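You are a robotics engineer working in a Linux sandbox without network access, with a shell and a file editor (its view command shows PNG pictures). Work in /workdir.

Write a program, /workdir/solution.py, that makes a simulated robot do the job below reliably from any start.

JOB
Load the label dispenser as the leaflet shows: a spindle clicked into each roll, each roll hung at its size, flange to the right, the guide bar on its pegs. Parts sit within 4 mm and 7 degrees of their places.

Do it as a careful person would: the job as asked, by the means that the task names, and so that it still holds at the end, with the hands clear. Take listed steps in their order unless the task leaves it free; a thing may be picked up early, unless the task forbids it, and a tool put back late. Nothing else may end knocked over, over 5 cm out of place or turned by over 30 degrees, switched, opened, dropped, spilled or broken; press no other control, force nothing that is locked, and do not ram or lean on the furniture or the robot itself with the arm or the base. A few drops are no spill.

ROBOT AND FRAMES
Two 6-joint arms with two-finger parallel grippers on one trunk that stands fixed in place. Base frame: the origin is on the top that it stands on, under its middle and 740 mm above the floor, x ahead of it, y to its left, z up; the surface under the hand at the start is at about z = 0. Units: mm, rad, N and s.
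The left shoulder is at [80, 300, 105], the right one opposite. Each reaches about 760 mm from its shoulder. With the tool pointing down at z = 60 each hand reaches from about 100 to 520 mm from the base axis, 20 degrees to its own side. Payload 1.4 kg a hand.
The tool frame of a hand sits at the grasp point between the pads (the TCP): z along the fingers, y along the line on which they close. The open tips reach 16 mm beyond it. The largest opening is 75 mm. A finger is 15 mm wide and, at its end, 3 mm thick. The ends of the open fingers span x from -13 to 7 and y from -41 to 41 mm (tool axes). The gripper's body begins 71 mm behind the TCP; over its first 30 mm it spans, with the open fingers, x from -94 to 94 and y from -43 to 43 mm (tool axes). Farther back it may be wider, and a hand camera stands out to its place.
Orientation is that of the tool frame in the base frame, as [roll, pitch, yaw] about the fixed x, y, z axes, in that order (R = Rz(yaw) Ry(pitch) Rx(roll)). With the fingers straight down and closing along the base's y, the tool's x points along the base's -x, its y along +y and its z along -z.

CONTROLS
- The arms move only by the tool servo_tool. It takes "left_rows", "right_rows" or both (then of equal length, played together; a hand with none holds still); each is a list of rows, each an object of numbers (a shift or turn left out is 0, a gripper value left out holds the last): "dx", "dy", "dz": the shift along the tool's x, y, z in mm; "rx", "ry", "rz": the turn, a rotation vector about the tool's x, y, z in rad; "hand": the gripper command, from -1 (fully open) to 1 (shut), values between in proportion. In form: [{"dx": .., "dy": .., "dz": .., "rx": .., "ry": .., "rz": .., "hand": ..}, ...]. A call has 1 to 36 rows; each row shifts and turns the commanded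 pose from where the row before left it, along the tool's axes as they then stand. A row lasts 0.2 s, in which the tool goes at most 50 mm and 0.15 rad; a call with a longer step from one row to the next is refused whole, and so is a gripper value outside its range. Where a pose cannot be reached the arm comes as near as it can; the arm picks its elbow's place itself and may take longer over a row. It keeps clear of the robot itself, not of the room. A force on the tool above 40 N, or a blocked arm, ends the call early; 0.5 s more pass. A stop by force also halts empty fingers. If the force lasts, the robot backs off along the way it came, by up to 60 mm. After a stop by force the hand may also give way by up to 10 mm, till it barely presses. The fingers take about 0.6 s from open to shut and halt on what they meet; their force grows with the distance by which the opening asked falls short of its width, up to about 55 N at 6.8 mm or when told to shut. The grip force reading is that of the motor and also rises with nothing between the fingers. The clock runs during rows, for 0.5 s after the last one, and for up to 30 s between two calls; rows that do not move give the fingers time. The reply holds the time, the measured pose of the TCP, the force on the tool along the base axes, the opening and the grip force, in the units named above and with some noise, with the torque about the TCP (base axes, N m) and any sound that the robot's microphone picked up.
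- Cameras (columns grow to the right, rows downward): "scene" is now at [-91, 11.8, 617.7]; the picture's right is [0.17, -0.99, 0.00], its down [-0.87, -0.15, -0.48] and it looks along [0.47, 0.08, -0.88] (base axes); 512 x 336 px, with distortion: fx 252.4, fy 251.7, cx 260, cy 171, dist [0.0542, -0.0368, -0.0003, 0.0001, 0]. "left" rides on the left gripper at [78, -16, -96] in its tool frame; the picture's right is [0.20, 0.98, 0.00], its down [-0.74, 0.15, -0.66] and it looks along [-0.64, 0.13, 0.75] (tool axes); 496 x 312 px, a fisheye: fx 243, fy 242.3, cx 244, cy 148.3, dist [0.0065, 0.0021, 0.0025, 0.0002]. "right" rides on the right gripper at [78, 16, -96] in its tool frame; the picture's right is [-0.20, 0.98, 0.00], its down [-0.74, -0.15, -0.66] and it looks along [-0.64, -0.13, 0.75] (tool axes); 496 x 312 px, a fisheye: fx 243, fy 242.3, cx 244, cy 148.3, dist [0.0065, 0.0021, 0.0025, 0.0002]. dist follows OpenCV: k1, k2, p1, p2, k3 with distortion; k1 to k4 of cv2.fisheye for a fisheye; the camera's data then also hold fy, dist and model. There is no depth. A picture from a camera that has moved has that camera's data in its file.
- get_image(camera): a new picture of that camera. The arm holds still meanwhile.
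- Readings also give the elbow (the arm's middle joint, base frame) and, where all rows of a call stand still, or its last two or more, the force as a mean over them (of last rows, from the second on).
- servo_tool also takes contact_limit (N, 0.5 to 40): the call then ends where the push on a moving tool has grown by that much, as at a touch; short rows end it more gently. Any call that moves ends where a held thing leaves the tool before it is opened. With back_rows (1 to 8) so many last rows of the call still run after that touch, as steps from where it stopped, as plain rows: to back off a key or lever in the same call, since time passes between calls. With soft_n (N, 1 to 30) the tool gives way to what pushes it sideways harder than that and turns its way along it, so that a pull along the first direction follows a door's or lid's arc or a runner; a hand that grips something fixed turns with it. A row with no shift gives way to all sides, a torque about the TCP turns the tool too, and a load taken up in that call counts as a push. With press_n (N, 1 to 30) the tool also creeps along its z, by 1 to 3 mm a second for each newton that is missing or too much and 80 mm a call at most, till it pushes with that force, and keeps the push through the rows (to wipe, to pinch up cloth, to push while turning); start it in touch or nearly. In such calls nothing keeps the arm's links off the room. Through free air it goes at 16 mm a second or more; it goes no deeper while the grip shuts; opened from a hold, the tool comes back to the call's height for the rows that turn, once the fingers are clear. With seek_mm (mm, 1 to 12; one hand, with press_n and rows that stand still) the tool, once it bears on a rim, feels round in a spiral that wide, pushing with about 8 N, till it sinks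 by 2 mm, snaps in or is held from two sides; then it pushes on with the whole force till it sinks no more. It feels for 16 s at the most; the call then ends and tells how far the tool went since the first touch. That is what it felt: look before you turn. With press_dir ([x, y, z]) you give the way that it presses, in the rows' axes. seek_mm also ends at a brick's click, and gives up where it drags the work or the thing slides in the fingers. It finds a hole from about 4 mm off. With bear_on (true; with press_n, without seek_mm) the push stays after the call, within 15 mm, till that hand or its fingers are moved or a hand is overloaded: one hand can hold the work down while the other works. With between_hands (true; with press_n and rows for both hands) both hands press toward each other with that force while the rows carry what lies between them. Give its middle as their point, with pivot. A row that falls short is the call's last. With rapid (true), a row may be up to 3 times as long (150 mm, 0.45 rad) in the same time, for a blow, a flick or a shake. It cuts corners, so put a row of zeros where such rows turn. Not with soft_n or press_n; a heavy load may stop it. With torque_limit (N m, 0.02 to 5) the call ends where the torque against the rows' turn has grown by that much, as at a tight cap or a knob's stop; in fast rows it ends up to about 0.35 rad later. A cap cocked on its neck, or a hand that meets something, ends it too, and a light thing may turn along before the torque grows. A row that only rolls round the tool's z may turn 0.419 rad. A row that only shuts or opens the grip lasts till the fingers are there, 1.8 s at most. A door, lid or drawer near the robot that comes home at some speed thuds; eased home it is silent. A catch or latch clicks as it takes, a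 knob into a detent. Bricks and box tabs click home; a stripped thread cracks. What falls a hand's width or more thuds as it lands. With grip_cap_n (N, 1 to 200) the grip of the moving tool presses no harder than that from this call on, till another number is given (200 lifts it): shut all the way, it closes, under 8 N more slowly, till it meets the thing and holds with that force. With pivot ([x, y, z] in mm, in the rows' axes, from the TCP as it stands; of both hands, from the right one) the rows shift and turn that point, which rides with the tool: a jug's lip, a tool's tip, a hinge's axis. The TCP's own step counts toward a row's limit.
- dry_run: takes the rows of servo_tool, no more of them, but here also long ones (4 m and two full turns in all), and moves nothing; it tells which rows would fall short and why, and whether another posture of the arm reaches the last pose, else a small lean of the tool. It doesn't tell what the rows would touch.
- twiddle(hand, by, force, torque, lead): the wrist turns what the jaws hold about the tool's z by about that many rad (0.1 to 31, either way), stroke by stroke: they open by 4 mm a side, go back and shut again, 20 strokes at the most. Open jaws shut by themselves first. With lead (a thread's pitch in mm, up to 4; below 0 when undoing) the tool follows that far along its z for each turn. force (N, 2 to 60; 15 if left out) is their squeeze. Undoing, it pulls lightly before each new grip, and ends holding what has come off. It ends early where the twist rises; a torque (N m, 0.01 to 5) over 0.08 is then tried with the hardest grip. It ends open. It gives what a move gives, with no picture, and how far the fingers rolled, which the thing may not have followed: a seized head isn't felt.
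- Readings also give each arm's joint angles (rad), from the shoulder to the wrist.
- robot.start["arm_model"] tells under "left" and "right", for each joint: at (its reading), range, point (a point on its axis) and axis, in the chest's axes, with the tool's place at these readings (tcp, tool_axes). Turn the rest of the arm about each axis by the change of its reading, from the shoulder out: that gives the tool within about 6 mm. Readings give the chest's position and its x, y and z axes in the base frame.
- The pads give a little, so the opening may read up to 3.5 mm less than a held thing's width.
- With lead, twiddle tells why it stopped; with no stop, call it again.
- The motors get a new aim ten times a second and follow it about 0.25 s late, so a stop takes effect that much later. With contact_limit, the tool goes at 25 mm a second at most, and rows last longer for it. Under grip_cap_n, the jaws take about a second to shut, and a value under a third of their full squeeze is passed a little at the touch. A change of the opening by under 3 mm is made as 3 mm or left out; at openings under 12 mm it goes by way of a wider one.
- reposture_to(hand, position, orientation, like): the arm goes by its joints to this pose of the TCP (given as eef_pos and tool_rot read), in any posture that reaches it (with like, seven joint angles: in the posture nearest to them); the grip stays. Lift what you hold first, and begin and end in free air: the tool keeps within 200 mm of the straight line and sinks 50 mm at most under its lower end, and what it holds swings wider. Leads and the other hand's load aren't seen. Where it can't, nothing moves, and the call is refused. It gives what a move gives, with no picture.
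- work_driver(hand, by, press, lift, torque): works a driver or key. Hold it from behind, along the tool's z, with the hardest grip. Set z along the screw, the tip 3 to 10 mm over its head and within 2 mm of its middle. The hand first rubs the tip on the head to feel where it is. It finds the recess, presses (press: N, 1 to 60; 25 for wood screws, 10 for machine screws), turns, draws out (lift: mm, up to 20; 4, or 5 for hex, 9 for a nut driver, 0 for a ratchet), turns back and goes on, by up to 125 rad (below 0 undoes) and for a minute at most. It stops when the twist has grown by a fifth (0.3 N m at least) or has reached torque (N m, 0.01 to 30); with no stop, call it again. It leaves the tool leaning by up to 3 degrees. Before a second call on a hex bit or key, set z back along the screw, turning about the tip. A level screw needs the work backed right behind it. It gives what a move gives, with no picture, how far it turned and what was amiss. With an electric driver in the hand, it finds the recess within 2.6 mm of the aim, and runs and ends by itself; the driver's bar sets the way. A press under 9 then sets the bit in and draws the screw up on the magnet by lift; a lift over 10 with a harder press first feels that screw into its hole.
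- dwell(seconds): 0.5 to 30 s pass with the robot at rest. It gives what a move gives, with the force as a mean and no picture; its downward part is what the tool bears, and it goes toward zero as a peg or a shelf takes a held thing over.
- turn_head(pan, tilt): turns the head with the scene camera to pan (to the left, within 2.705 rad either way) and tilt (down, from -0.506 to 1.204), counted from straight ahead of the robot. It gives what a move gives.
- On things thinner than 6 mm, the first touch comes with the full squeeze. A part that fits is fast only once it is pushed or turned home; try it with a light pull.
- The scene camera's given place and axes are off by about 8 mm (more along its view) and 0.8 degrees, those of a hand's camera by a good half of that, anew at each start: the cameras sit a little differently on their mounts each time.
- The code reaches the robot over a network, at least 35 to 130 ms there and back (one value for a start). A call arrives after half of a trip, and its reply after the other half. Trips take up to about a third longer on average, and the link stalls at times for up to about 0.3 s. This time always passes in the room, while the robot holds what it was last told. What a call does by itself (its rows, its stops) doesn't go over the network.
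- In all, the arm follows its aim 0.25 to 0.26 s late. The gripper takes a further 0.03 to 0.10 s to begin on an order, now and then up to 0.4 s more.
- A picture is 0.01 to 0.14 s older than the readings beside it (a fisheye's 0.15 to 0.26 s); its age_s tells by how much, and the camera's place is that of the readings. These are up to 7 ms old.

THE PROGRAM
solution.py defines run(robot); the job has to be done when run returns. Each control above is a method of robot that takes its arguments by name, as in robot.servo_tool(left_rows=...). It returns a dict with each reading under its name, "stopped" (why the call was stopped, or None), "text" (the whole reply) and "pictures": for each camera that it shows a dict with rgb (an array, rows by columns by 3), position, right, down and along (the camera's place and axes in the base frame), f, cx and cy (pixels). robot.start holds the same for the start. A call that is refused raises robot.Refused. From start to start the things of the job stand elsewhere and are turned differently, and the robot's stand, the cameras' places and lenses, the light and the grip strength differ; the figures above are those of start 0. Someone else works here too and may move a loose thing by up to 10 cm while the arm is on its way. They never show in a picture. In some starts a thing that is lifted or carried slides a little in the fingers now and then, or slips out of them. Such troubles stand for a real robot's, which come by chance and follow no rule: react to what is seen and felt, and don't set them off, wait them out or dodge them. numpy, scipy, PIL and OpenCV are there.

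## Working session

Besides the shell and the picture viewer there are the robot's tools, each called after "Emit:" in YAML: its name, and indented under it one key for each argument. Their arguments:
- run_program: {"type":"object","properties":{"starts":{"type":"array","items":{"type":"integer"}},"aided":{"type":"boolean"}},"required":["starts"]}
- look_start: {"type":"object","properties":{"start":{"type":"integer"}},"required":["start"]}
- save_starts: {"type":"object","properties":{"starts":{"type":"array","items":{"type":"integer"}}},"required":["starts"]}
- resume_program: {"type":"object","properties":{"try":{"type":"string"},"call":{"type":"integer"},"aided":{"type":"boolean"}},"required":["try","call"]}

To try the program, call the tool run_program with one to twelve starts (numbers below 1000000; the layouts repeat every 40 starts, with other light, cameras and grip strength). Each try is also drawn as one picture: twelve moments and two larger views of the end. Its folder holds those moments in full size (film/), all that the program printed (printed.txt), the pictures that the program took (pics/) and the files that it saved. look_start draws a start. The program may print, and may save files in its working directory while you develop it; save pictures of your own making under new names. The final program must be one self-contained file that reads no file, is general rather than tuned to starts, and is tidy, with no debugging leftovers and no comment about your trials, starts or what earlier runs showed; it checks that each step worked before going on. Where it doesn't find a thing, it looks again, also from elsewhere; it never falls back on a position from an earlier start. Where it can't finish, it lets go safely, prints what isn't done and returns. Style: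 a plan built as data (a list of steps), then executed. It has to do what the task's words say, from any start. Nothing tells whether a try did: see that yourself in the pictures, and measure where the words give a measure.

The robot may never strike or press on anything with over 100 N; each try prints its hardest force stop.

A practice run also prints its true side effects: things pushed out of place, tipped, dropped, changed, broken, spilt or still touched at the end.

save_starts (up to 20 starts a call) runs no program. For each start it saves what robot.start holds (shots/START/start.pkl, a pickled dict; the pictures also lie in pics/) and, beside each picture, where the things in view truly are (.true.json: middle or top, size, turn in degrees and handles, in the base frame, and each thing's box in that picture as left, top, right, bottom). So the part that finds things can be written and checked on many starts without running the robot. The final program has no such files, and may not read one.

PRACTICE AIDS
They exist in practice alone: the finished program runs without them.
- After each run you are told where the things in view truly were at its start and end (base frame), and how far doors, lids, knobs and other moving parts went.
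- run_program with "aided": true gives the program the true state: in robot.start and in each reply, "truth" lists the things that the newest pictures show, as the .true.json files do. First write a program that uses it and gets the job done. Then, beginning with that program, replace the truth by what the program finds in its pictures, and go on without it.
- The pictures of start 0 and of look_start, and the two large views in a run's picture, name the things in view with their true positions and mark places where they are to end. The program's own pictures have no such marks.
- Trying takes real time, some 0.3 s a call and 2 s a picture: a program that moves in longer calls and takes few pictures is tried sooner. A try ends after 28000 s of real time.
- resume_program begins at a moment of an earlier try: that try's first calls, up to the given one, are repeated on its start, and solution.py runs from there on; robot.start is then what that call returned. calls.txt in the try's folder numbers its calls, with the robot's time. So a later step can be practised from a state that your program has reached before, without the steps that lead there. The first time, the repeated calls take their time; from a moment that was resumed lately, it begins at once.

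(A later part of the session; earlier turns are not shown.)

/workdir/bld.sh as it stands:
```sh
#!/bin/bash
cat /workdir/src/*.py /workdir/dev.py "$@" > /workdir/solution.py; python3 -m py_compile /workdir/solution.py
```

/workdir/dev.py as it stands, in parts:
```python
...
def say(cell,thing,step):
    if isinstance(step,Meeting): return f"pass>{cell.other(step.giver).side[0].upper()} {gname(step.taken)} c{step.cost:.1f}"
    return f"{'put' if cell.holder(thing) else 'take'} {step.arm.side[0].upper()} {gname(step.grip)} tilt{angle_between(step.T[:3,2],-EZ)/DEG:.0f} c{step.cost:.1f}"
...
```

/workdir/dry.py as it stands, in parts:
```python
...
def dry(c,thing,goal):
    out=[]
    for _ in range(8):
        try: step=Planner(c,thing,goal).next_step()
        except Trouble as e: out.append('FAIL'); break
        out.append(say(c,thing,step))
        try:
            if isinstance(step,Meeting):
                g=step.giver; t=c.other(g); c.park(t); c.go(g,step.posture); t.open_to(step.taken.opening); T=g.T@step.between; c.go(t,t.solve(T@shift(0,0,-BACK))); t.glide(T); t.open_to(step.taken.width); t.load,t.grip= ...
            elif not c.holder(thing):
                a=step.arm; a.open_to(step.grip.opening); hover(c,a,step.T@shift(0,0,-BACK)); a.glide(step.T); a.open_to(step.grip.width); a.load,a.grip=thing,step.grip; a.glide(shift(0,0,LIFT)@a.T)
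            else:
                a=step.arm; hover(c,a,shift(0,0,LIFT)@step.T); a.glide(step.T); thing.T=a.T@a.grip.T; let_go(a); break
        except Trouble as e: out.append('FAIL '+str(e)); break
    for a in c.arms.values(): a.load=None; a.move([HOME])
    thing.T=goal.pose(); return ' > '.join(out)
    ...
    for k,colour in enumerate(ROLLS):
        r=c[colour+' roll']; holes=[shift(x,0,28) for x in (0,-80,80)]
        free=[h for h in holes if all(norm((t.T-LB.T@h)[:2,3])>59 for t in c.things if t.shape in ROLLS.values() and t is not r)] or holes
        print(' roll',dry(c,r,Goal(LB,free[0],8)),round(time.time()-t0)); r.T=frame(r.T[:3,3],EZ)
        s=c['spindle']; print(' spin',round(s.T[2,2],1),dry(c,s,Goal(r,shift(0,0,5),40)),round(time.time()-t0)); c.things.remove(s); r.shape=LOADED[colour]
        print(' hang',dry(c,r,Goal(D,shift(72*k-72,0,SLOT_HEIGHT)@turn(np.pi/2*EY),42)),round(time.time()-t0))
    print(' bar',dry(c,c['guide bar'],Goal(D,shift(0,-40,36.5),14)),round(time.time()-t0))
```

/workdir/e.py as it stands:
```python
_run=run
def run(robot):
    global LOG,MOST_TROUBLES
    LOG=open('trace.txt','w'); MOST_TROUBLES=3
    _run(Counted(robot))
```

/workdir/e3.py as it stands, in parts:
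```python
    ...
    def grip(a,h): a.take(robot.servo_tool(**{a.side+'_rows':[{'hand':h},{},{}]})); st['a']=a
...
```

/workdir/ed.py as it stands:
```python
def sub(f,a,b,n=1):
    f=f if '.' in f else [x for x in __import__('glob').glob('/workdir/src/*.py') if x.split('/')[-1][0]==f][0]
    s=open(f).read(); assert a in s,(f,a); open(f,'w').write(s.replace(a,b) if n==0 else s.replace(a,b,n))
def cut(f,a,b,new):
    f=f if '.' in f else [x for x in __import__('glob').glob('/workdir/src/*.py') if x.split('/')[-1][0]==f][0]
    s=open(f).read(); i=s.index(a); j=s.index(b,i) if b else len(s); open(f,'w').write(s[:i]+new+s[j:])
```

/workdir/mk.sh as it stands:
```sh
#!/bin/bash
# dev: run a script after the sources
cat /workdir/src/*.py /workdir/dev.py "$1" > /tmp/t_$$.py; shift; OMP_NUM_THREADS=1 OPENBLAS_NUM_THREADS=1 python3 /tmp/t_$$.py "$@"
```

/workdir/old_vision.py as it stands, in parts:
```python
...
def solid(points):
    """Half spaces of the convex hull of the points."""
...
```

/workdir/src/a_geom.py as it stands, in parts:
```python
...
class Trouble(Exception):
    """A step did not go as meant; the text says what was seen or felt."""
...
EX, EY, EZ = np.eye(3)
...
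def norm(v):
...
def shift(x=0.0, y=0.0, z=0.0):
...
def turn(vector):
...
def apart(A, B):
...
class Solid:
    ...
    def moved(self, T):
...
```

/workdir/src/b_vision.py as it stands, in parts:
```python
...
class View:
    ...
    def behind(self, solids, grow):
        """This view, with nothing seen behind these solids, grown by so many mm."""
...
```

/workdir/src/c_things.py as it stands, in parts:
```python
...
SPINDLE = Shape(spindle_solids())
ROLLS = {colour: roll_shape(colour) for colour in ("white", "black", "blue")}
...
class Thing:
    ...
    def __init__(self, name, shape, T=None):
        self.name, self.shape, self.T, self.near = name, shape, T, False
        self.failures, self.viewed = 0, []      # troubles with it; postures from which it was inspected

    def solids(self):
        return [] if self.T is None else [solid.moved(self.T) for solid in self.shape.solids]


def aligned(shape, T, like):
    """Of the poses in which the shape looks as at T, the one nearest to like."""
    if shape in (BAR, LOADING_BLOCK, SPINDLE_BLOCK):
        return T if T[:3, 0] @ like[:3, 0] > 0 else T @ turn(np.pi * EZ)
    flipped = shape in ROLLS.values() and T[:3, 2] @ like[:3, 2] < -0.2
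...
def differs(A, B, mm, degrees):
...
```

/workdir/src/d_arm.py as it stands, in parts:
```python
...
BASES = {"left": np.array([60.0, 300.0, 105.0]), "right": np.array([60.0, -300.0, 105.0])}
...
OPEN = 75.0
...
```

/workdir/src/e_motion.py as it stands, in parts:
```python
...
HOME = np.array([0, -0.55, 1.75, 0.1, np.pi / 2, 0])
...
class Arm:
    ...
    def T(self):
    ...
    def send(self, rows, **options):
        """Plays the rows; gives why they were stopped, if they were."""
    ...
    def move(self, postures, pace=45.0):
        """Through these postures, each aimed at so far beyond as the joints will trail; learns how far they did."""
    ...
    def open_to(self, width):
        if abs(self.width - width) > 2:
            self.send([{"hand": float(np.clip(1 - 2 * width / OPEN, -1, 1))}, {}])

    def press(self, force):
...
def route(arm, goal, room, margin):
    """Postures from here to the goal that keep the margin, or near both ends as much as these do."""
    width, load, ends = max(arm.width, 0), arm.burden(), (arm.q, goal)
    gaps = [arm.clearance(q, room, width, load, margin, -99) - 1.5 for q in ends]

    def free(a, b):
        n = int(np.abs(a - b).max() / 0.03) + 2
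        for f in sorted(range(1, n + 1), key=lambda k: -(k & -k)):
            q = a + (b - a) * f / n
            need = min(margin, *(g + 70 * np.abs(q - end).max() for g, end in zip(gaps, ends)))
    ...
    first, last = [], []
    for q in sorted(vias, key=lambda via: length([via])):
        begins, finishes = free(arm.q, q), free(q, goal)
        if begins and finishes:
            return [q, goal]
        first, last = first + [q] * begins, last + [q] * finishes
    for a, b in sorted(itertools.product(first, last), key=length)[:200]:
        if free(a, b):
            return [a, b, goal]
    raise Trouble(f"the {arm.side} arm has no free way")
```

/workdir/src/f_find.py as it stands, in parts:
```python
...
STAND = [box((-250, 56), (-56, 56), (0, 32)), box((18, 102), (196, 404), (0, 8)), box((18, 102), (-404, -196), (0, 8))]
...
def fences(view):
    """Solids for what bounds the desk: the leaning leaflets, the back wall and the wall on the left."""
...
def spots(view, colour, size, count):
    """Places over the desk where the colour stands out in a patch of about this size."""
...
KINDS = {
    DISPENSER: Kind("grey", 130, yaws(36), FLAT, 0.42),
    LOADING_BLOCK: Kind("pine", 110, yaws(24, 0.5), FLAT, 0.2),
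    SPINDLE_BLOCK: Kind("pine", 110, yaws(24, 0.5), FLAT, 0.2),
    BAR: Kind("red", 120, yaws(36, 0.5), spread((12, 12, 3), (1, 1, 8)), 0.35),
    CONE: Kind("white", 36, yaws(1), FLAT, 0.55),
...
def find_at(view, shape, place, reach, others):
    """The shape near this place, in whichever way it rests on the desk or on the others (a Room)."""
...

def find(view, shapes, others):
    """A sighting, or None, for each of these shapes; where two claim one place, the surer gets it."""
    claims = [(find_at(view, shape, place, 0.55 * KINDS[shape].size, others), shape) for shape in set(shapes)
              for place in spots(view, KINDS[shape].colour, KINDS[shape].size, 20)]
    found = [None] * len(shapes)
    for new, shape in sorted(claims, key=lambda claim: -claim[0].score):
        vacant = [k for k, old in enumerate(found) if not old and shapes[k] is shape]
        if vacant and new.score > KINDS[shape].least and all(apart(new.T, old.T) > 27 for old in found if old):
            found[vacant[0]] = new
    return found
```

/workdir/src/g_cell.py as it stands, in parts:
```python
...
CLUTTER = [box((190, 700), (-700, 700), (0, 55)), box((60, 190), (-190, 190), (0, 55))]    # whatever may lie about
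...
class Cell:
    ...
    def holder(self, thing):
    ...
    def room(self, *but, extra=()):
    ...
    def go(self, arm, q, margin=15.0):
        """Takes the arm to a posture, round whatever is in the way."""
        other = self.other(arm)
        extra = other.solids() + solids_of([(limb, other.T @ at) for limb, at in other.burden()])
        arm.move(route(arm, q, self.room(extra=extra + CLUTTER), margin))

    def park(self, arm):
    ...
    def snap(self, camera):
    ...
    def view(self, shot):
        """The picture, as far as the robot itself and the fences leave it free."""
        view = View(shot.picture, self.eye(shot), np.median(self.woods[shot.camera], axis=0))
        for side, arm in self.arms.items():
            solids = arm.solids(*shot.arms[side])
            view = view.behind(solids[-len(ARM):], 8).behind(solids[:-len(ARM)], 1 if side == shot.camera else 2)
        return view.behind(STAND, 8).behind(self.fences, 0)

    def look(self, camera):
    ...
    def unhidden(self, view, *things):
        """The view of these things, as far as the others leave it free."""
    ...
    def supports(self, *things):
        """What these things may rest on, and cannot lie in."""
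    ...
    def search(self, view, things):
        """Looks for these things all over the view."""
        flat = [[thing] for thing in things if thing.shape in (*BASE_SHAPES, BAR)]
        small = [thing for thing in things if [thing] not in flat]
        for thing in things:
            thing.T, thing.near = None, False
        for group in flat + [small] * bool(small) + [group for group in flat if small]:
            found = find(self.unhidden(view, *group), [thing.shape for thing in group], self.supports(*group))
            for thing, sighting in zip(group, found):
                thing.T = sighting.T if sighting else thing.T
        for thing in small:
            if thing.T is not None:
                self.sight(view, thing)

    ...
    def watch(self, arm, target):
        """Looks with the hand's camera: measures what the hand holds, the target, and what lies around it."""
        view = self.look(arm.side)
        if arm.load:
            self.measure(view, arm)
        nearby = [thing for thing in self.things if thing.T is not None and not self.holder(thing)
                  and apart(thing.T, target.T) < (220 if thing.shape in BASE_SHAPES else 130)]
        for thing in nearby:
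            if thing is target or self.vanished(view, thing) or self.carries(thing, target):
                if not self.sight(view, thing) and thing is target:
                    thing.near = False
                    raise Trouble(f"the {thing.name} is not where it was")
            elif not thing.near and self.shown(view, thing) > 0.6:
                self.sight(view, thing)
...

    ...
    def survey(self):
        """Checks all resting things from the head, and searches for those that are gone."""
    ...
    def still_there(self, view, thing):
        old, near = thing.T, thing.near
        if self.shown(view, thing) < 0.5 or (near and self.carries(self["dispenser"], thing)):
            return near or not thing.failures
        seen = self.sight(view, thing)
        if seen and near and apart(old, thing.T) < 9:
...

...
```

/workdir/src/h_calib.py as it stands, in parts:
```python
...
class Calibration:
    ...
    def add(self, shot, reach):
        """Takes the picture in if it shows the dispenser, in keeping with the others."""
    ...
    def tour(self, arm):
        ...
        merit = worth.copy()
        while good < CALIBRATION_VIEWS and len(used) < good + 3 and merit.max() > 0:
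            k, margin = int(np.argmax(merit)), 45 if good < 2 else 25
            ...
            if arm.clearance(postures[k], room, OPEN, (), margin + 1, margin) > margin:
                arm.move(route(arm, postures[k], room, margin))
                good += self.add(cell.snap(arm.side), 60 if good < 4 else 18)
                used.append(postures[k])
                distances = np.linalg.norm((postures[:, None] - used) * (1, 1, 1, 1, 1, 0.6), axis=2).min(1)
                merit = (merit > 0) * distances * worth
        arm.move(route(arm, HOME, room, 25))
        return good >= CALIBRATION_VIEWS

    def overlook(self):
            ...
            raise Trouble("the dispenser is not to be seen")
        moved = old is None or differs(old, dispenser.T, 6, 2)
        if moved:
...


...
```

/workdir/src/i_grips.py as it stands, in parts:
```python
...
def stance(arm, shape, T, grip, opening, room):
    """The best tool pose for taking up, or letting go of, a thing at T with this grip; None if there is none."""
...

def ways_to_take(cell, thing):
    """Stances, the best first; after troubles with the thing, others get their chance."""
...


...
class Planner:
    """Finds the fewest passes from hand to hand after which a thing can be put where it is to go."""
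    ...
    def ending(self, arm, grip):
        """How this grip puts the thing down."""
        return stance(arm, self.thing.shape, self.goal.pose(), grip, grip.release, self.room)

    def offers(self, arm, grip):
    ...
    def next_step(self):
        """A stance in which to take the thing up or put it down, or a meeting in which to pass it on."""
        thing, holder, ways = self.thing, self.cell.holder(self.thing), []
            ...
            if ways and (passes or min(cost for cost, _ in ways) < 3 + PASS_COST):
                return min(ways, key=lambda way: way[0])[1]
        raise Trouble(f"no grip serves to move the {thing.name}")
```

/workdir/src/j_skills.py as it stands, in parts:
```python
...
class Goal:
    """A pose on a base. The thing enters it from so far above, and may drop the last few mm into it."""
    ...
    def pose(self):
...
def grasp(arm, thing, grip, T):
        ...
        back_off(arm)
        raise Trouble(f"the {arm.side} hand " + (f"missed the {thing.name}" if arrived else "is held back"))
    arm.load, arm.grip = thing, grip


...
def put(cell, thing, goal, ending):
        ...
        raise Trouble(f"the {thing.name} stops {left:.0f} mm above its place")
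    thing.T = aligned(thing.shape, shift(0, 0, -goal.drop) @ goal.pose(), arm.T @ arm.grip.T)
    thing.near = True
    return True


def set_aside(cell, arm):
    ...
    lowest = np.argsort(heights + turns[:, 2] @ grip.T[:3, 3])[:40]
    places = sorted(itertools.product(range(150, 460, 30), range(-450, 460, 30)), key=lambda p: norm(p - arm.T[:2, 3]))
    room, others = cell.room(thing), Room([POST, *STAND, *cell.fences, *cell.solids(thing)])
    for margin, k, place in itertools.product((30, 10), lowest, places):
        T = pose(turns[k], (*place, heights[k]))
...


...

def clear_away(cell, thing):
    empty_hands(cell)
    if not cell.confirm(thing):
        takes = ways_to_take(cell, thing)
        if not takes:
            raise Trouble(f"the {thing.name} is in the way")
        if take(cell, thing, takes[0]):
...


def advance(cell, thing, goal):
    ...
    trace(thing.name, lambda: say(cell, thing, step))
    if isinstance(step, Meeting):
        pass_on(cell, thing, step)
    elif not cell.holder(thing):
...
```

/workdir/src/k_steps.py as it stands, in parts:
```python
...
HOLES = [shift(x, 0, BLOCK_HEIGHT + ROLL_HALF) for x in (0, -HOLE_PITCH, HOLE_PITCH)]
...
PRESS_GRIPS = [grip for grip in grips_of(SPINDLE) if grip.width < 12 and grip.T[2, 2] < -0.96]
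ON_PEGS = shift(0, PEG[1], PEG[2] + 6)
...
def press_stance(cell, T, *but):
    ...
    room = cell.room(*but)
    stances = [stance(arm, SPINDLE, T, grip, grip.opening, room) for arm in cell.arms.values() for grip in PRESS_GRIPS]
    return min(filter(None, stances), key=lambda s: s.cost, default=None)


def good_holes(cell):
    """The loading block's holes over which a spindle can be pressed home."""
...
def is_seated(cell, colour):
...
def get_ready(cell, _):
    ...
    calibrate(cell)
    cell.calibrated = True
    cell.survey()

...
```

```bash
cd /workdir && cat > t0.py <<'E'
from ed import *
# calibration
sub('h','''        moved = old is None or differs(old, dispenser.T, 6, 2)''','''        moved = not self.places or differs(old, dispenser.T, 6, 2)''')
sub('h','''                arm.move(route(arm, postures[k], room, margin))
                good += self.add(cell.snap(arm.side), 60 if good < 4 else 18)
''','''                way = route(arm, postures[k], room, margin)
                if way:
                    arm.move(way)
                    good += self.add(cell.snap(arm.side), 60 if good < 4 else 18)
''')
sub('h','''len(used) < good + 3 and''','''len(used) < good + 5 and''')
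sub('h','''        arm.move(route(arm, HOME, room, 25))
''','''        cell.go(arm, HOME, 25)
''')
sub('e','''or near both ends as much as these do."""''','''or near both ends as much as these do; or None."""''')
sub('e','''            return [a, b, goal]
    raise Trouble(f"the {arm.side} arm has no free way")
''','''            return [a, b, goal]
''')
sub('g','''        arm.move(route(arm, q, self.room(extra=extra + CLUTTER), margin))
''','''        room = self.room(extra=extra + CLUTTER)
        way = route(arm, q, room, margin) or route(arm, q, room, margin / 2)
        if not way:
            raise Trouble(f"the {arm.side} arm has no free way")
        arm.move(way)
''')
# open again if halted
sub('e','''        if abs(self.width - width) > 2:
            self.send([{"hand": float(np.clip(1 - 2 * width / OPEN, -1, 1))}, {}])
''','''        for _ in range(3):
            if abs(self.width - width) < 2 or not self.send([{"hand": float(np.clip(1 - 2 * width / OPEN, -1, 1))}, {}]):
                break
''')
# backdrop
sub('g','''        return view.behind(STAND, 8).behind(self.fences, 0)''','''        return view.behind(STAND, 8).behind(self.fences, 4)''')
sub('g','''        """Looks for these things all over the view."""
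''','''        """Looks for these things all over the view, save against the robot and the fences, whose colours mislead."""
        plain = copy.copy(view)
        plain.depth = view.depth * (view.depth > 5e3)
''')
sub('g','''            found = find(self.unhidden(view, *group), [thing.shape for thing in group], self.supports(*group))''',
'''            found = find(self.unhidden(plain, *group), group, self.supports(*group))''')
cut('f','def find(view, shapes, others):',None,'''def find(view, things, others):
    """A sighting, or None, for each thing; where two claim one place, the surer gets it."""
    shapes = [thing.shape for thing in things]
    claims = [(find_at(view, shape, place, 0.55 * KINDS[shape].size, others), shape) for shape in dict.fromkeys(shapes)
              for place in spots(view, KINDS[shape].colour, KINDS[shape].size, 20)]

    def doubt(claim):
        sighting, shape = claim
        return 0.1 * sum(apart(T, sighting.T) < 50 for t in things if t.shape is shape for T in t.letdowns) - sighting.score

    found = [None] * len(shapes)
    for new, shape in sorted(claims, key=doubt):
        vacant = [k for k, old in enumerate(found) if not old and shapes[k] is shape]
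        if vacant and new.score > KINDS[shape].least and all(apart(new.T, old.T) > 27 for old in found if old):
            found[vacant[0]] = new
    return found


''')
sub('c','''        self.failures, self.viewed = 0, []      # troubles with it; postures from which it was inspected
''','''        self.failures, self.viewed = 0, []      # troubles with it; postures from which it was inspected
        self.letdowns = []                      # poses at which it was taken to be, but was not found
''')
sub('g','''                    thing.near = False
                    raise Trouble(f"the {thing.name} is not where it was")''','''                    raise thing.lost("is not where it was")''')
sub('c','''        return [] if self.T is None else [solid.moved(self.T) for solid in self.shape.solids]
''','''        return [] if self.T is None else [solid.moved(self.T) for solid in self.shape.solids]

    def lost(self, how):
        self.letdowns.append(self.T)
        self.near, self.sought = False, True
        return Trouble(f"the {self.name} {how}")
''')
sub('c','''self.name, self.shape, self.T, self.near = name, shape, T, False''','''self.name, self.shape, self.T, self.near, self.sought = name, shape, T, False, False''')
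sub('j','''        raise Trouble(f"the {arm.side} hand " + (f"missed the {thing.name}" if arrived else "is held back"))''',
'''        raise thing.lost("is not between the fingers") if arrived else Trouble(f"the {arm.side} hand is held back")''')
sub('g','''        old, near = thing.T, thing.near
        if self.shown''','''        old, near = thing.T, thing.near
        if thing.sought:
            return False
        if self.shown''')
sub('g','''            thing.T, thing.near = None, False
        for group''','''            thing.T, thing.near, thing.sought = None, False, False
        for group''')
sub('k','''    cell.calibrated = True
    cell.survey()''','''    cell.fences = []
    cell.fences, cell.calibrated = fences(cell.look("scene")), True
    cell.survey()''')
# flipped endings, fallback
sub('i','''        return stance(arm, self.thing.shape, self.goal.pose(), grip, grip.release, self.room)
''','''        shape = self.thing.shape
        flips = np.pi * EX * np.arange(1 + (shape in ROLLS.values()))[:, None]      # a bare roll has no upper side
        return best_of(stance(arm, shape, self.goal.pose() @ turn(flip), grip, grip.release, self.room) for flip in flips)
''')
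sub('i','''def ways_to_take(cell, thing):''','''def best_of(stances):
    return min(filter(None, stances), key=lambda s: s.cost, default=None)


def ways_to_take(cell, thing):''')
sub('k','''    stances = [stance(arm, SPINDLE, T, grip, grip.opening, room) for arm in cell.arms.values() for grip in PRESS_GRIPS]
    return min(filter(None, stances), key=lambda s: s.cost, default=None)''','''    return best_of(stance(arm, SPINDLE, T, grip, grip.opening, room) for arm in cell.arms.values() for grip in PRESS_GRIPS)''')
sub('i','''or a meeting in which to pass it on."""''','''a meeting in which to pass it on, or None."""''')
sub('i','''put it down, a meeting''','''put it down, a meeting''')
sub('i','''                return min(ways, key=lambda way: way[0])[1]
        raise Trouble(f"no grip serves to move the {thing.name}")
''','''                return min(ways, key=lambda way: way[0])[1]
''')
sub('j','''    if isinstance(step, Meeting):
        pass_on''','''    if step is None:
        clear_away(cell, thing)
    elif isinstance(step, Meeting):
        pass_on''')
sub('j','''            raise Trouble(f"the {thing.name} is in the way")''','''            raise Trouble(f"no grip serves to move the {thing.name}")''')
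sub('j','''def clear_away(cell, thing):
''','''def clear_away(cell, thing):
    """Moves a thing that is in the way, or that lies badly for its goal, to a free spot."""
''')
sub('j','''    thing.T = aligned(thing.shape, shift(0, 0, -goal.drop) @ goal.pose(), arm.T @ arm.grip.T)
    thing.near = True
''','''    thing.T, thing.near = shift(0, 0, -goal.drop) @ goal.pose(), True
''')
sub('j','''    places = sorted(itertools.product(range(150, 460, 30), range(-450, 460, 30)), key=lambda p: norm(p - arm.T[:2, 3]))
''','''    places = sorted(itertools.product(range(150, 460, 30), range(-450, 460, 30)),
                    key=lambda p: 0.3 * norm(p - arm.T[:2, 3]) + abs(norm(p - BASES[arm.side][:2]) - 300))
''')
sub('dev.py','''    if isinstance(step,Meeting): return''','''    if step is None: return 'NOWAY'
    if isinstance(step,Meeting): return''')
sub('dry.py','''        try: step=Planner(c,thing,goal).next_step()
        except Trouble as e: out.append('FAIL'); break
''','''        step=Planner(c,thing,goal).next_step()
        if step is None: out.append(f'FAIL({len(ways_to_take(c,thing)) if not c.holder(thing) else "held"})'); break
''')
sub('dry.py','Goal(D,shift(0,-40,36.5),14)','Goal(D,ON_PEGS,34)')
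sub('dry.py','holes=[shift(x,0,28) for x in (0,-80,80)]','holes=good_holes(c) or print("NO HOLES") or HOLES')
sub('dry.py','''        print(' roll',dry(c,r,Goal(LB,free[0],8)),round(time.time()-t0)); r.T''','''        if not is_seated(c,colour): print(' roll',dry(c,r,Goal(LB,free[0],8)),round(time.time()-t0))
        r.T''')
E
python3 t0.py && cat mock.py && (./mk.sh dry.py $(seq 0 2 39) > d0.txt 2>&1 & ./mk.sh dry.py $(seq 1 2 39) > d1.txt 2>&1; wait; echo done)
```

```text
class Mock:
    """kinematic stand-in: readings follow the rows exactly"""
    def __init__(s,i):
        s.start=start(i); s.t=0; s.calls=0; s.pics=0
        s.T={k:pose(Rotation.from_euler('xyz',s.start[k+'_tool_rot']).as_matrix(),s.start[k+'_eef_pos']) for k in BASES}; s.w={k:75. for k in BASES}
    def reply(s):
        r=dict(stopped=None,text='',time_s=s.t)
        for k,T in s.T.items(): r.update({k+'_tool_rot':Rotation.from_matrix(T[:3,:3]).as_euler('xyz'),k+'_eef_pos':T[:3,3].copy(),k+'_width':s.w[k],k+'_force':[0,0,0],k+'_joint angles':[0]*7})
        return r
    def servo_tool(s,left_rows=(),right_rows=(),**o):
        for k,rows in (('left',left_rows),('right',right_rows)):
            for r in rows:
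                d=np.array([r.get(x,0) for x in ROW_KEYS]); s.T[k]=s.T[k]@nudge(np.eye(4),d)
                if 'hand' in r: s.w[k]=(1-r['hand'])*37.5
        s.t+=.5+.2*max(len(left_rows),len(right_rows)); s.calls+=1
        return s.reply()
    def get_image(s,camera): s.pics+=1; return dict(pictures=s.start['pictures'])
    def turn_head(s,**k): pass
done
```

```bash
cd /workdir && cat d0.txt d1.txt | awk '/^==/{h=$0; next} /FAIL|NO HOLES|Error|Trace/{print h, $0} /pass.*pass/{print h, "2P", $0}' | cut -c1-200; grep "bar" d0.txt d1.txt | awk '{print $NF}' | sort -n | tail -3; grep -c "==" d0.txt d1.txt
```

```text
== 34 2P  spin 0.4 take L w12z21t-90 tilt23 c0.8 > pass>R w12z-19t90 c3.1 > pass>L w12z20t0 c2.9 > put L w12z20t0 tilt0 c0.7 8
7
9
9
d0.txt:20
d1.txt:20
```

```bash
cd /workdir && cat d0.txt d1.txt | awk '/^==/{h=$2; next} /^ bar/{print h, $0}' | sort -n | cut -c1-130; cat d0.txt d1.txt | grep -c pass; cat d0.txt d1.txt | awk '/^==/{h=$2; next} /^ (roll|spin).*pass/{print h, $0}' | sort -n | cut -c1-140
```

```text
0  bar take R w14z4t20x111 tilt20 c3.0 > put R w14z4t20x111 tilt20 c3.1 7
1  bar take L w14z3t0x108 tilt0 c2.3 > put L w14z3t0x108 tilt0 c2.3 9
2  bar take L w14z3t0x108 tilt0 c2.4 > put L w14z3t0x108 tilt0 c2.3 5
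3  bar take R w14z4t20x111 tilt20 c2.6 > put R w14z4t20x111 tilt20 c2.8 5
4  bar take L w14z3t0x108 tilt0 c2.4 > put L w14z3t0x108 tilt0 c2.8 5
5  bar take R w14z6t-30x-110 tilt30 c3.2 > put R w14z6t-30x-110 tilt30 c3.2 5
6  bar take L w14z3t0x108 tilt0 c2.4 > put L w14z3t0x108 tilt0 c2.6 5
7  bar take L w14z6t-30x-110 tilt30 c3.2 > put L w14z6t-30x-110 tilt30 c3.1 5
8  bar take L w14z3t0x108 tilt0 c2.4 > put L w14z3t0x108 tilt0 c3.5 6
9  bar take R w14z4t20x111 tilt20 c2.9 > put R w14z4t20x111 tilt20 c2.6 6
10  bar take R w14z3t0x108 tilt0 c2.5 > put R w14z3t0x108 tilt0 c2.4 4
11  bar take L w14z3t0x108 tilt0 c2.4 > put L w14z3t0x108 tilt0 c3.1 5
12  bar take R w14z3t10x110 tilt10 c2.4 > put R w14z3t10x110 tilt10 c2.5 5
13  bar take L w14z3t10x110 tilt10 c2.5 > put L w14z3t10x110 tilt10 c2.5 5
14  bar take R w14z3t0x108 tilt0 c2.4 > put R w14z3t0x108 tilt0 c2.5 6
15  bar take L w14z3t0x108 tilt0 c2.5 > put L w14z3t0x108 tilt0 c2.9 6
16  bar take R w14z3t0x108 tilt0 c2.4 > put R w14z3t0x108 tilt0 c2.8 5
17  bar take R w14z3t0x108 tilt0 c2.4 > put R w14z3t0x108 tilt0 c2.7 5
18  bar take L w14z3t0x108 tilt0 c2.4 > put L w14z3t0x108 tilt0 c2.7 5
19  bar take R w14z6t-30x-110 tilt30 c3.2 > put R w14z6t-30x-110 tilt30 c3.1 6
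20  bar take L w14z4t20x111 tilt20 c2.6 > put L w14z4t20x111 tilt20 c2.9 6
21  bar take L w14z3t0x108 tilt0 c2.3 > put L w14z3t0x108 tilt0 c2.3 5
22  bar take L w14z3t0x108 tilt0 c2.5 > put L w14z3t0x108 tilt0 c2.7 4
23  bar take L w14z3t0x108 tilt0 c2.4 > put L w14z3t0x108 tilt0 c2.4 5
24  bar take L w14z3t0x108 tilt0 c2.3 > put L w14z3t0x108 tilt0 c2.5 5
25  bar take L w14z3t0x108 tilt0 c2.4 > put L w14z3t0x108 tilt0 c2.5 4
26  bar take L w14z6t-30x-110 tilt30 c3.2 > put L w14z6t-30x-110 tilt30 c3.1 5
27  bar take R w14z3t0x108 tilt0 c2.4 > put R w14z3t0x108 tilt0 c2.5 6
28  bar take R w14z3t0x108 tilt0 c2.3 > put R w14z3t0x108 tilt0 c2.4 7
29  bar take R w14z6t-30x-110 tilt30 c3.2 > put R w14z6t-30x-110 tilt30 c3.1 6
30  bar take R w14z6t-30x-110 tilt30 c3.1 > put R w14z6t-30x-110 tilt30 c3.1 5
31  bar take R w14z4t20x111 tilt20 c2.6 > put R w14z4t20x111 tilt20 c2.8 5
32  bar take L w14z4t30x112 tilt30 c2.9 > put L w14z4t30x112 tilt30 c2.9 5
33  bar take R w14z3t0x108 tilt0 c2.4 > put R w14z3t0x108 tilt0 c2.8 5
34  bar take L w14z3t0x108 tilt0 c2.4 > put L w14z3t0x108 tilt0 c2.4 9
35  bar take R w14z4t-8x108 tilt8 c2.6 > pass>L w14z4t30x112 c3.3 > put L w14z4t30x112 tilt30 c2.8 6
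36  bar take R w14z3t0x108 tilt0 c2.4 > put R w14z3t0x108 tilt0 c3.6 5
37  bar take R w14z3t0x108 tilt0 c2.5 > put R w14z3t0x108 tilt0 c2.6 4
38  bar take R w14z3t0x108 tilt0 c2.4 > put R w14z3t0x108 tilt0 c2.8 5
39  bar take L w14z3t10x110 tilt10 c2.4 > put L w14z3t10x110 tilt10 c2.5 5
104
5  roll take R w56z0t-75 tilt44 c2.3 > pass>L w56z0t-180 c3.2 > put L w56z0t-180 tilt0 c1.8 4
28  spin 0.4 take R w40z10t-90 tilt23 c1.8 > pass>L w12z21t-15 c4.1 > put L w12z21t-15 tilt15 c1.0 5
34  spin 0.4 take L w12z21t-90 tilt23 c0.8 > pass>R w12z-19t90 c3.1 > pass>L w12z20t0 c2.9 > put L w12z20t0 tilt0 c0.7 8
36  roll take R w56z3t-60 tilt21 c2.4 > pass>L w56z0t-180 c3.2 > put L w56z0t-180 tilt0 c1.8 4
38  spin 0.4 take R w40z10t-90 tilt25 c2.4 > pass>L w12z21t-15 c4.1 > put L w12z21t-15 tilt15 c1.0 4
```

```bash
cd /workdir && sed -i 's/MOST_TROUBLES=3/MOST_TROUBLES=5/' e.py && ./bld.sh e.py
```

```text
(no output)
```

Emit:
run_program:
  starts: [1,2,5,6,7,8,9,10]
  aided: true

```text
start 1: the program ran to its end; ended at 908 s after 530 calls; force stops 0; side effects: none; picture: runs/023_start1/film.png
truly, at the start (base frame, mm): dispenser base middle [366.0, 94.0, 32.0], turned -107.0 degrees; label roll middle [367.0, 401.0, 10.0], turned -74.0 degrees; label roll middle [386.0, 287.0, 28.0], turned -57.0 degrees; label roll middle [249.0, 349.0, 23.0], turned 23.0 degrees; guide bar middle [181.0, 119.0, 6.0], turned -67.0 degrees; roll spindle middle [225.0, -110.0, 28.0], turned 76.0 degrees; roll spindle middle [303.0, -129.0, 28.0], turned 76.0 degrees; roll spindle middle [381.0, -148.0, 28.0], turned 76.0 degrees; cone holder middle [400.0, -272.0, 21.0], turned -90.0 degrees; cone holder middle [315.0, -272.0, 21.0], turned -90.0 degrees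; cone dish middle [399.0, -355.0, 6.0], turned -90.0 degrees; loading block middle [310.0, 305.0, 9.0], turned -90.0 degrees; cone dish middle [307.0, -355.0, 6.0], turned -90.0 degrees; cone holder middle [230.0, -272.0, 21.0], turned -90.0 degrees; spindle block middle [303.0, -129.0, 9.0], turned -104.0 degrees; cone dish middle [215.0, -355.0, 6.0], turned -90.0 degrees
truly, at the end (base frame, mm): dispenser base middle [366.0, 94.0, 32.0], turned -107.0 degrees; label roll middle [399.0, 159.0, 52.0], turned 163.0 degrees; label roll middle [378.0, 91.0, 52.0], turned 163.0 degrees; label roll middle [358.0, 24.0, 52.0], turned -17.0 degrees; guide bar middle [340.0, 102.0, 21.0], turned 73.0 degrees; roll spindle middle [398.0, 158.0, 52.0], turned 163.0 degrees; roll spindle middle [378.0, 89.0, 52.0], turned 163.0 degrees; roll spindle middle [358.0, 22.0, 52.0], turned 163.0 degrees
hang roll M at its size: the white roll is not held out as planned
hang roll M at its size: the white roll is not made out in the left hand
The dispenser is loaded.

start 2: the program ran to its end; ended at 875 s after 330 calls; force stops 0; side effects: none; picture: runs/023_start2/film.png
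truly, at the start (base frame, mm): dispenser base middle [317.0, 125.0, 32.0], turned -88.0 degrees; label roll middle [347.0, 437.0, 10.0], turned 2.0 degrees; label roll middle [373.0, 295.0, 20.0], turned -87.0 degrees; label roll middle [265.0, 435.0, 10.0], turned 81.0 degrees; guide bar middle [139.0, 126.0, 6.0], turned -118.0 degrees; roll spindle middle [133.0, -78.0, 28.0], turned 98.0 degrees; roll spindle middle [212.0, -67.0, 28.0], turned 98.0 degrees; roll spindle middle [392.0, -63.0, 15.0], turned -49.0 degrees; cone dish middle [399.0, -305.0, 6.0], turned -90.0 degrees; cone holder middle [400.0, -222.0, 21.0], turned -90.0 degrees; cone dish middle [307.0, -305.0, 6.0], turned -90.0 degrees; cone holder middle [315.0, -222.0, 21.0], turned -90.0 degrees; loading block middle [294.0, 346.0, 9.0], turned -89.0 degrees; cone holder middle [230.0, -222.0, 21.0], turned -90.0 degrees; thread stand leaflet middle [584.0, -400.0, 133.0], turned -90.0 degrees; cone dish middle [215.0, -305.0, 6.0], turned -90.0 degrees
truly, at the end (base frame, mm): dispenser base middle [317.0, 125.0, 32.0], turned -88.0 degrees; label roll middle [347.0, 437.0, 10.0], turned 2.0 degrees; label roll middle [373.0, 295.0, 20.0], turned -87.0 degrees; label roll middle [265.0, 435.0, 10.0], turned 81.0 degrees; guide bar middle [139.0, 126.0, 6.0], turned -118.0 degrees; roll spindle middle [133.0, -78.0, 28.0], turned 98.0 degrees; roll spindle middle [212.0, -67.0, 28.0], turned 98.0 degrees; roll spindle middle [392.0, -63.0, 15.0], turned -49.0 degrees
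look around: the right camera does not make out the dispenser
look around: the right camera does not make out the dispenser
look around: the right camera does not make out the dispenser
look around: the right camera does not make out the dispenser
look around: the right camera does not make out the dispenser
look around: the right camera does not make out the dispenser
Not done: look around; lay roll M on the loading block; stand a spindle in roll M; click the spindle into roll M; hang roll M at its size; lay roll L on the loading block; stand a spindle in roll L; click the spindle into roll L; hang roll L at its size; lay roll XL on the loading block; stand a spindle in roll XL; click the spindle into roll XL; hang roll XL at its size; put the guide bar on its pegs; check the work, with the hands clear

start 5: the program ran to its end; ended at 374 s after 182 calls; force stops 0; side effects: none; picture: runs/023_start5/film.png
truly, at the start (base frame, mm): dispenser base middle [245.0, -35.0, 32.0], turned -90.0 degrees; label roll middle [273.0, 243.0, 28.0], turned -88.0 degrees; label roll middle [374.0, 67.0, 10.0], turned -151.0 degrees; label roll middle [157.0, 269.0, 24.0], turned 100.0 degrees; guide bar middle [94.0, 59.0, 6.0], turned 99.0 degrees; roll spindle middle [316.0, -269.0, 15.0], turned 21.0 degrees; roll spindle middle [260.0, -200.0, 28.0], turned 90.0 degrees; roll spindle middle [340.0, -200.0, 28.0], turned 90.0 degrees; cone holder middle [350.0, -372.0, 21.0], turned -90.0 degrees; loading block middle [273.0, 243.0, 9.0], turned -88.0 degrees; cone holder middle [265.0, -372.0, 21.0], turned -90.0 degrees; spindle block middle [260.0, -200.0, 9.0], turned -90.0 degrees; cone dish middle [349.0, -455.0, 6.0], turned -90.0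 degrees; cone dish middle [257.0, -455.0, 6.0], turned -90.0 degrees; cone holder middle [180.0, -372.0, 21.0], turned -90.0 degrees; label dispenser leaflet middle [529.0, 59.0, 133.0], turned -90.0 degrees
truly, at the end (base frame, mm): dispenser base middle [245.0, -35.0, 32.0], turned -90.0 degrees; label roll middle [272.0, 242.0, 28.0], turned -90.0 degrees; label roll middle [374.0, 67.0, 10.0], turned -151.0 degrees; label roll middle [157.0, 269.0, 24.0], turned 100.0 degrees; guide bar middle [94.0, 59.0, 6.0], turned 99.0 degrees; roll spindle middle [316.0, -269.0, 15.0], turned 21.0 degrees; roll spindle middle [260.0, -200.0, 28.0], turned 90.0 degrees; roll spindle middle [272.0, 242.0, 31.0], turned 111.0 degrees
stand a spindle in roll M: no grip serves to move the spindle
lay roll M on the loading block: the white roll is not where it was
lay roll M on the loading block: the white roll is not where it was
lay roll M on the loading block: the white roll is not where it was
lay roll M on the loading block: the white roll is not where it was
lay roll M on the loading block: the white roll is not where it was
Not done: lay roll M on the loading block; stand a spindle in roll M; click the spindle into roll M; hang roll M at its size; lay roll L on the loading block; stand a spindle in roll L; click the spindle into roll L; hang roll L at its size; lay roll XL on the loading block; stand a spindle in roll XL; click the spindle into roll XL; hang roll XL at its size; put the guide bar on its pegs; check the work, with the hands clear

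start 6: the program ran to its end; ended at 1181 s after 682 calls; force stops 0; side effects: none; picture: runs/023_start6/film.png
truly, at the start (base frame, mm): dispenser base middle [273.0, 57.0, 32.0], turned -88.0 degrees; label roll middle [337.0, 319.0, 28.0], turned 63.0 degrees; label roll middle [416.0, 167.0, 10.0], turned 37.0 degrees; label roll middle [244.0, 313.0, 28.0], turned 86.0 degrees; guide bar middle [153.0, 52.0, 6.0], turned -76.0 degrees; roll spindle middle [201.0, -235.0, 15.0], turned -80.0 degrees; roll spindle middle [368.0, -226.0, 15.0], turned 4.0 degrees; roll spindle middle [398.0, 41.0, 15.0], turned 147.0 degrees; cone holder middle [400.0, -322.0, 21.0], turned -90.0 degrees; cone holder middle [315.0, -322.0, 21.0], turned -90.0 degrees; cone dish middle [399.0, -405.0, 6.0], turned -90.0 degrees; loading block middle [267.0, 301.0, 9.0], turned -94.0 degrees; cone dish middle [307.0, -405.0, 6.0], turned -90.0 degrees; cone holder middle [230.0, -322.0, 21.0], turned -90.0 degrees; spindle block middle [310.0, -150.0, 9.0], turned -90.0 degrees; cone dish middle [215.0, -405.0, 6.0], turned -90.0 degrees
truly, at the end (base frame, mm): dispenser base middle [273.0, 57.0, 32.0], turned -88.0 degrees; label roll middle [283.0, 130.0, 52.0], turned -178.0 degrees; label roll middle [285.0, 58.0, 52.0], turned -178.0 degrees; label roll middle [288.0, -14.0, 52.0], turned 2.0 degrees; guide bar middle [74.0, -521.0, 6.0], turned -137.0 degrees; roll spindle middle [288.0, -16.0, 52.0], turned 2.0 degrees; roll spindle middle [285.0, 56.0, 52.0], turned -178.0 degrees; roll spindle middle [283.0, 129.0, 52.0], turned 2.0 degrees
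hang roll L at its size: the black roll is not where it was
put the guide bar on its pegs: the guide bar is not held out as planned
put the guide bar on its pegs: the guide bar is not held out as planned
put the guide bar on its pegs: the guide bar is not held out as planned
put the guide bar on its pegs: the guide bar is not held out as planned
put the guide bar on its pegs: the guide bar is not held out as planned
Not done: put the guide bar on its pegs; check the work, with the hands clear

start 7: the program ran to its end; ended at 436 s after 221 calls; force stops 0; side effects: none; picture: runs/023_start7/film.png
truly, at the start (base frame, mm): dispenser base middle [319.0, 30.0, 32.0], turned -80.0 degrees; label roll middle [251.0, 353.0, 10.0], turned 9.0 degrees; label roll middle [280.0, 244.0, 28.0], turned -40.0 degrees; label roll middle [178.0, 252.0, 28.0], turned 14.0 degrees; guide bar middle [169.0, 33.0, 6.0], turned -105.0 degrees; roll spindle middle [151.0, -183.0, 28.0], turned 101.0 degrees; roll spindle middle [229.0, -168.0, 28.0], turned 101.0 degrees; roll spindle middle [308.0, -153.0, 28.0], turned 101.0 degrees; cone holder middle [400.0, -322.0, 21.0], turned -90.0 degrees; cone holder middle [315.0, -322.0, 21.0], turned -90.0 degrees; cone dish middle [399.0, -405.0, 6.0], turned -90.0 degrees; loading block middle [258.0, 258.0, 9.0], turned -86.0 degrees; cone dish middle [307.0, -405.0, 6.0], turned -90.0 degrees; cone holder middle [230.0, -322.0, 21.0], turned -90.0 degrees; spindle block middle [229.0, -168.0, 9.0], turned -79.0 degrees; cone dish middle [215.0, -405.0, 6.0], turned -90.0 degrees
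truly, at the end (base frame, mm): dispenser base middle [319.0, 30.0, 32.0], turned -80.0 degrees; label roll middle [336.0, 262.0, 28.0], turned 58.0 degrees; label roll middle [280.0, 244.0, 28.0], turned -40.0 degrees; label roll middle [178.0, 252.0, 28.0], turned 14.0 degrees; guide bar middle [169.0, 33.0, 6.0], turned -105.0 degrees; roll spindle middle [151.0, -183.0, 28.0], turned 101.0 degrees; roll spindle middle [229.0, -168.0, 28.0], turned 101.0 degrees; roll spindle middle [336.0, 262.0, 31.0], turned 149.0 degrees
lay roll M on the loading block: the spindle is not where it was
lay roll M on the loading block: the white roll is not where it was
lay roll M on the loading block: no grip serves to move the white roll
lay roll M on the loading block: no grip serves to move the white roll
lay roll M on the loading block: the white roll is not where it was
lay roll M on the loading block: the white roll is not where it was
Not done: lay roll M on the loading block; stand a spindle in roll M; click the spindle into roll M; hang roll M at its size; lay roll L on the loading block; stand a spindle in roll L; click the spindle into roll L; hang roll L at its size; lay roll XL on the loading block; stand a spindle in roll XL; click the spindle into roll XL; hang roll XL at its size; put the guide bar on its pegs; check the work, with the hands clear

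start 8: the program ran to its end; ended at 995 s after 614 calls; force stops 0; side effects: none; picture: runs/023_start8/film.png
truly, at the start (base frame, mm): dispenser base middle [299.0, 48.0, 32.0], turned -89.0 degrees; label roll middle [353.0, 331.0, 10.0], turned -60.0 degrees; label roll middle [426.0, 222.0, 28.0], turned 59.0 degrees; label roll middle [246.0, 274.0, 28.0], turned -16.0 degrees; guide bar middle [137.0, 51.0, 6.0], turned -54.0 degrees; roll spindle middle [197.0, -153.0, 28.0], turned 81.0 degrees; roll spindle middle [276.0, -166.0, 28.0], turned 81.0 degrees; roll spindle middle [430.0, -28.0, 15.0], turned -36.0 degrees; cone holder middle [400.0, -322.0, 21.0], turned -90.0 degrees; cone holder middle [315.0, -322.0, 21.0], turned -90.0 degrees; loading block middle [341.0, 247.0, 9.0], turned -92.0 degrees; cone dish middle [399.0, -405.0, 6.0], turned -90.0 degrees; cone dish middle [307.0, -405.0, 6.0], turned -90.0 degrees; cone holder middle [230.0, -322.0, 21.0], turned -90.0 degrees; spindle block middle [276.0, -166.0, 9.0], turned -99.0 degrees; cone dish middle [215.0, -405.0, 6.0], turned -90.0 degrees
truly, at the end (base frame, mm): dispenser base middle [299.0, 48.0, 32.0], turned -89.0 degrees; label roll middle [310.0, 121.0, 52.0], turned 1.0 degrees; label roll middle [311.0, 49.0, 52.0], turned -179.0 degrees; label roll middle [340.0, 245.0, 28.0], turned 43.0 degrees; guide bar middle [137.0, 51.0, 6.0], turned -54.0 degrees; roll spindle middle [340.0, 245.0, 31.0], turned 139.0 degrees; roll spindle middle [311.0, 47.0, 52.0], turned 1.0 degrees; roll spindle middle [310.0, 120.0, 52.0], turned -179.0 degrees
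click the spindle into roll XL: the spindle is not where it was
lay roll XL on the loading block: the blue roll is not to be found
lay roll XL on the loading block: the blue roll is not to be found
lay roll XL on the loading block: the blue roll is not to be found
lay roll XL on the loading block: the blue roll is not to be found
lay roll XL on the loading block: the blue roll is not to be found
Not done: lay roll XL on the loading block; stand a spindle in roll XL; click the spindle into roll XL; hang roll XL at its size; put the guide bar on its pegs; check the work, with the hands clear

start 9: the program ran to its end; ended at 1051 s after 622 calls; force stops 0; side effects: none; picture: runs/023_start9/film.png
truly, at the start (base frame, mm): dispenser base middle [382.0, 24.0, 32.0], turned 101.0 degrees; label roll middle [275.0, 220.0, 28.0], turned -20.0 degrees; label roll middle [413.0, 210.0, 25.0], turned -18.0 degrees; label roll middle [239.0, 324.0, 10.0], turned -3.0 degrees; guide bar middle [140.0, 57.0, 6.0], turned -67.0 degrees; roll spindle middle [245.0, -4.0, 15.0], turned 84.0 degrees; roll spindle middle [293.0, -166.0, 28.0], turned 93.0 degrees; roll spindle middle [372.0, -162.0, 28.0], turned 93.0 degrees; cone holder middle [400.0, -322.0, 21.0], turned -90.0 degrees; cone holder middle [315.0, -322.0, 21.0], turned -90.0 degrees; loading block middle [311.0, 245.0, 9.0], turned -87.0 degrees; cone dish middle [399.0, -405.0, 6.0], turned -90.0 degrees; cone dish middle [307.0, -405.0, 6.0], turned -90.0 degrees; cone holder middle [230.0, -322.0, 21.0], turned -90.0 degrees; spindle block middle [293.0, -166.0, 9.0], turned -87.0 degrees; cone dish middle [215.0, -405.0, 6.0], turned -90.0 degrees
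truly, at the end (base frame, mm): dispenser base middle [382.0, 24.0, 32.0], turned 101.0 degrees; label roll middle [384.0, -49.0, 52.0], turned -169.0 degrees; label roll middle [371.0, 22.0, 52.0], turned -169.0 degrees; label roll middle [356.0, 92.0, 52.0], turned 11.0 degrees; guide bar middle [409.0, 30.0, 21.0], turned -79.0 degrees; roll spindle middle [384.0, -47.0, 52.0], turned -169.0 degrees; roll spindle middle [370.0, 23.0, 52.0], turned -169.0 degrees; roll spindle middle [356.0, 93.0, 52.0], turned -169.0 degrees
hang roll M at its size: the white roll stops 26 mm above its place
hang roll XL at its size: the blue roll is not where it was
hang roll XL at its size: the blue roll is not where it was
hang roll XL at its size: the blue roll is not where it was
The dispenser is loaded.

start 10: the program ran to its end; ended at 1089 s after 626 calls; force stops 0; side effects: none; picture: runs/023_start10/film.png
truly, at the start (base frame, mm): dispenser base middle [308.0, -78.0, 32.0], turned -90.0 degrees; label roll middle [244.0, 197.0, 28.0], turned -75.0 degrees; label roll middle [371.0, 171.0, 19.0], turned -48.0 degrees; label roll middle [142.0, 160.0, 28.0], turned 48.0 degrees; guide bar middle [191.0, -27.0, 6.0], turned -84.0 degrees; roll spindle middle [264.0, -362.0, 15.0], turned -93.0 degrees; roll spindle middle [361.0, -353.0, 15.0], turned -109.0 degrees; roll spindle middle [472.0, -316.0, 15.0], turned 19.0 degrees; spindle block middle [310.0, -250.0, 9.0], turned -90.0 degrees; cone holder middle [400.0, -422.0, 21.0], turned -90.0 degrees; cone holder middle [315.0, -422.0, 21.0], turned -90.0 degrees; loading block middle [244.0, 197.0, 9.0], turned -75.0 degrees; cone holder middle [230.0, -422.0, 21.0], turned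 -90.0 degrees; cone dish middle [399.0, -505.0, 6.0], turned -90.0 degrees; cone dish middle [307.0, -505.0, 6.0], turned -90.0 degrees; label dispenser leaflet middle [574.0, -50.0, 133.0], turned -90.0 degrees
truly, at the end (base frame, mm): dispenser base middle [308.0, -78.0, 32.0], turned -90.0 degrees; label roll middle [321.0, -6.0, 52.0], turned -180.0 degrees; label roll middle [321.0, -78.0, 52.0], turned -180.0 degrees; label roll middle [320.0, -150.0, 52.0], turned 180.0 degrees; guide bar middle [280.0, -77.0, 21.0], turned 90.0 degrees; roll spindle middle [321.0, -79.0, 52.0], turned 0.0 degrees; roll spindle middle [320.0, -152.0, 52.0], turned 180.0 degrees; roll spindle middle [321.0, -8.0, 52.0], turned 0.0 degrees
hang roll M at its size: the white roll stops 26 mm above its place
hang roll M at its size: the white roll stops 26 mm above its place
The dispenser is loaded.
```

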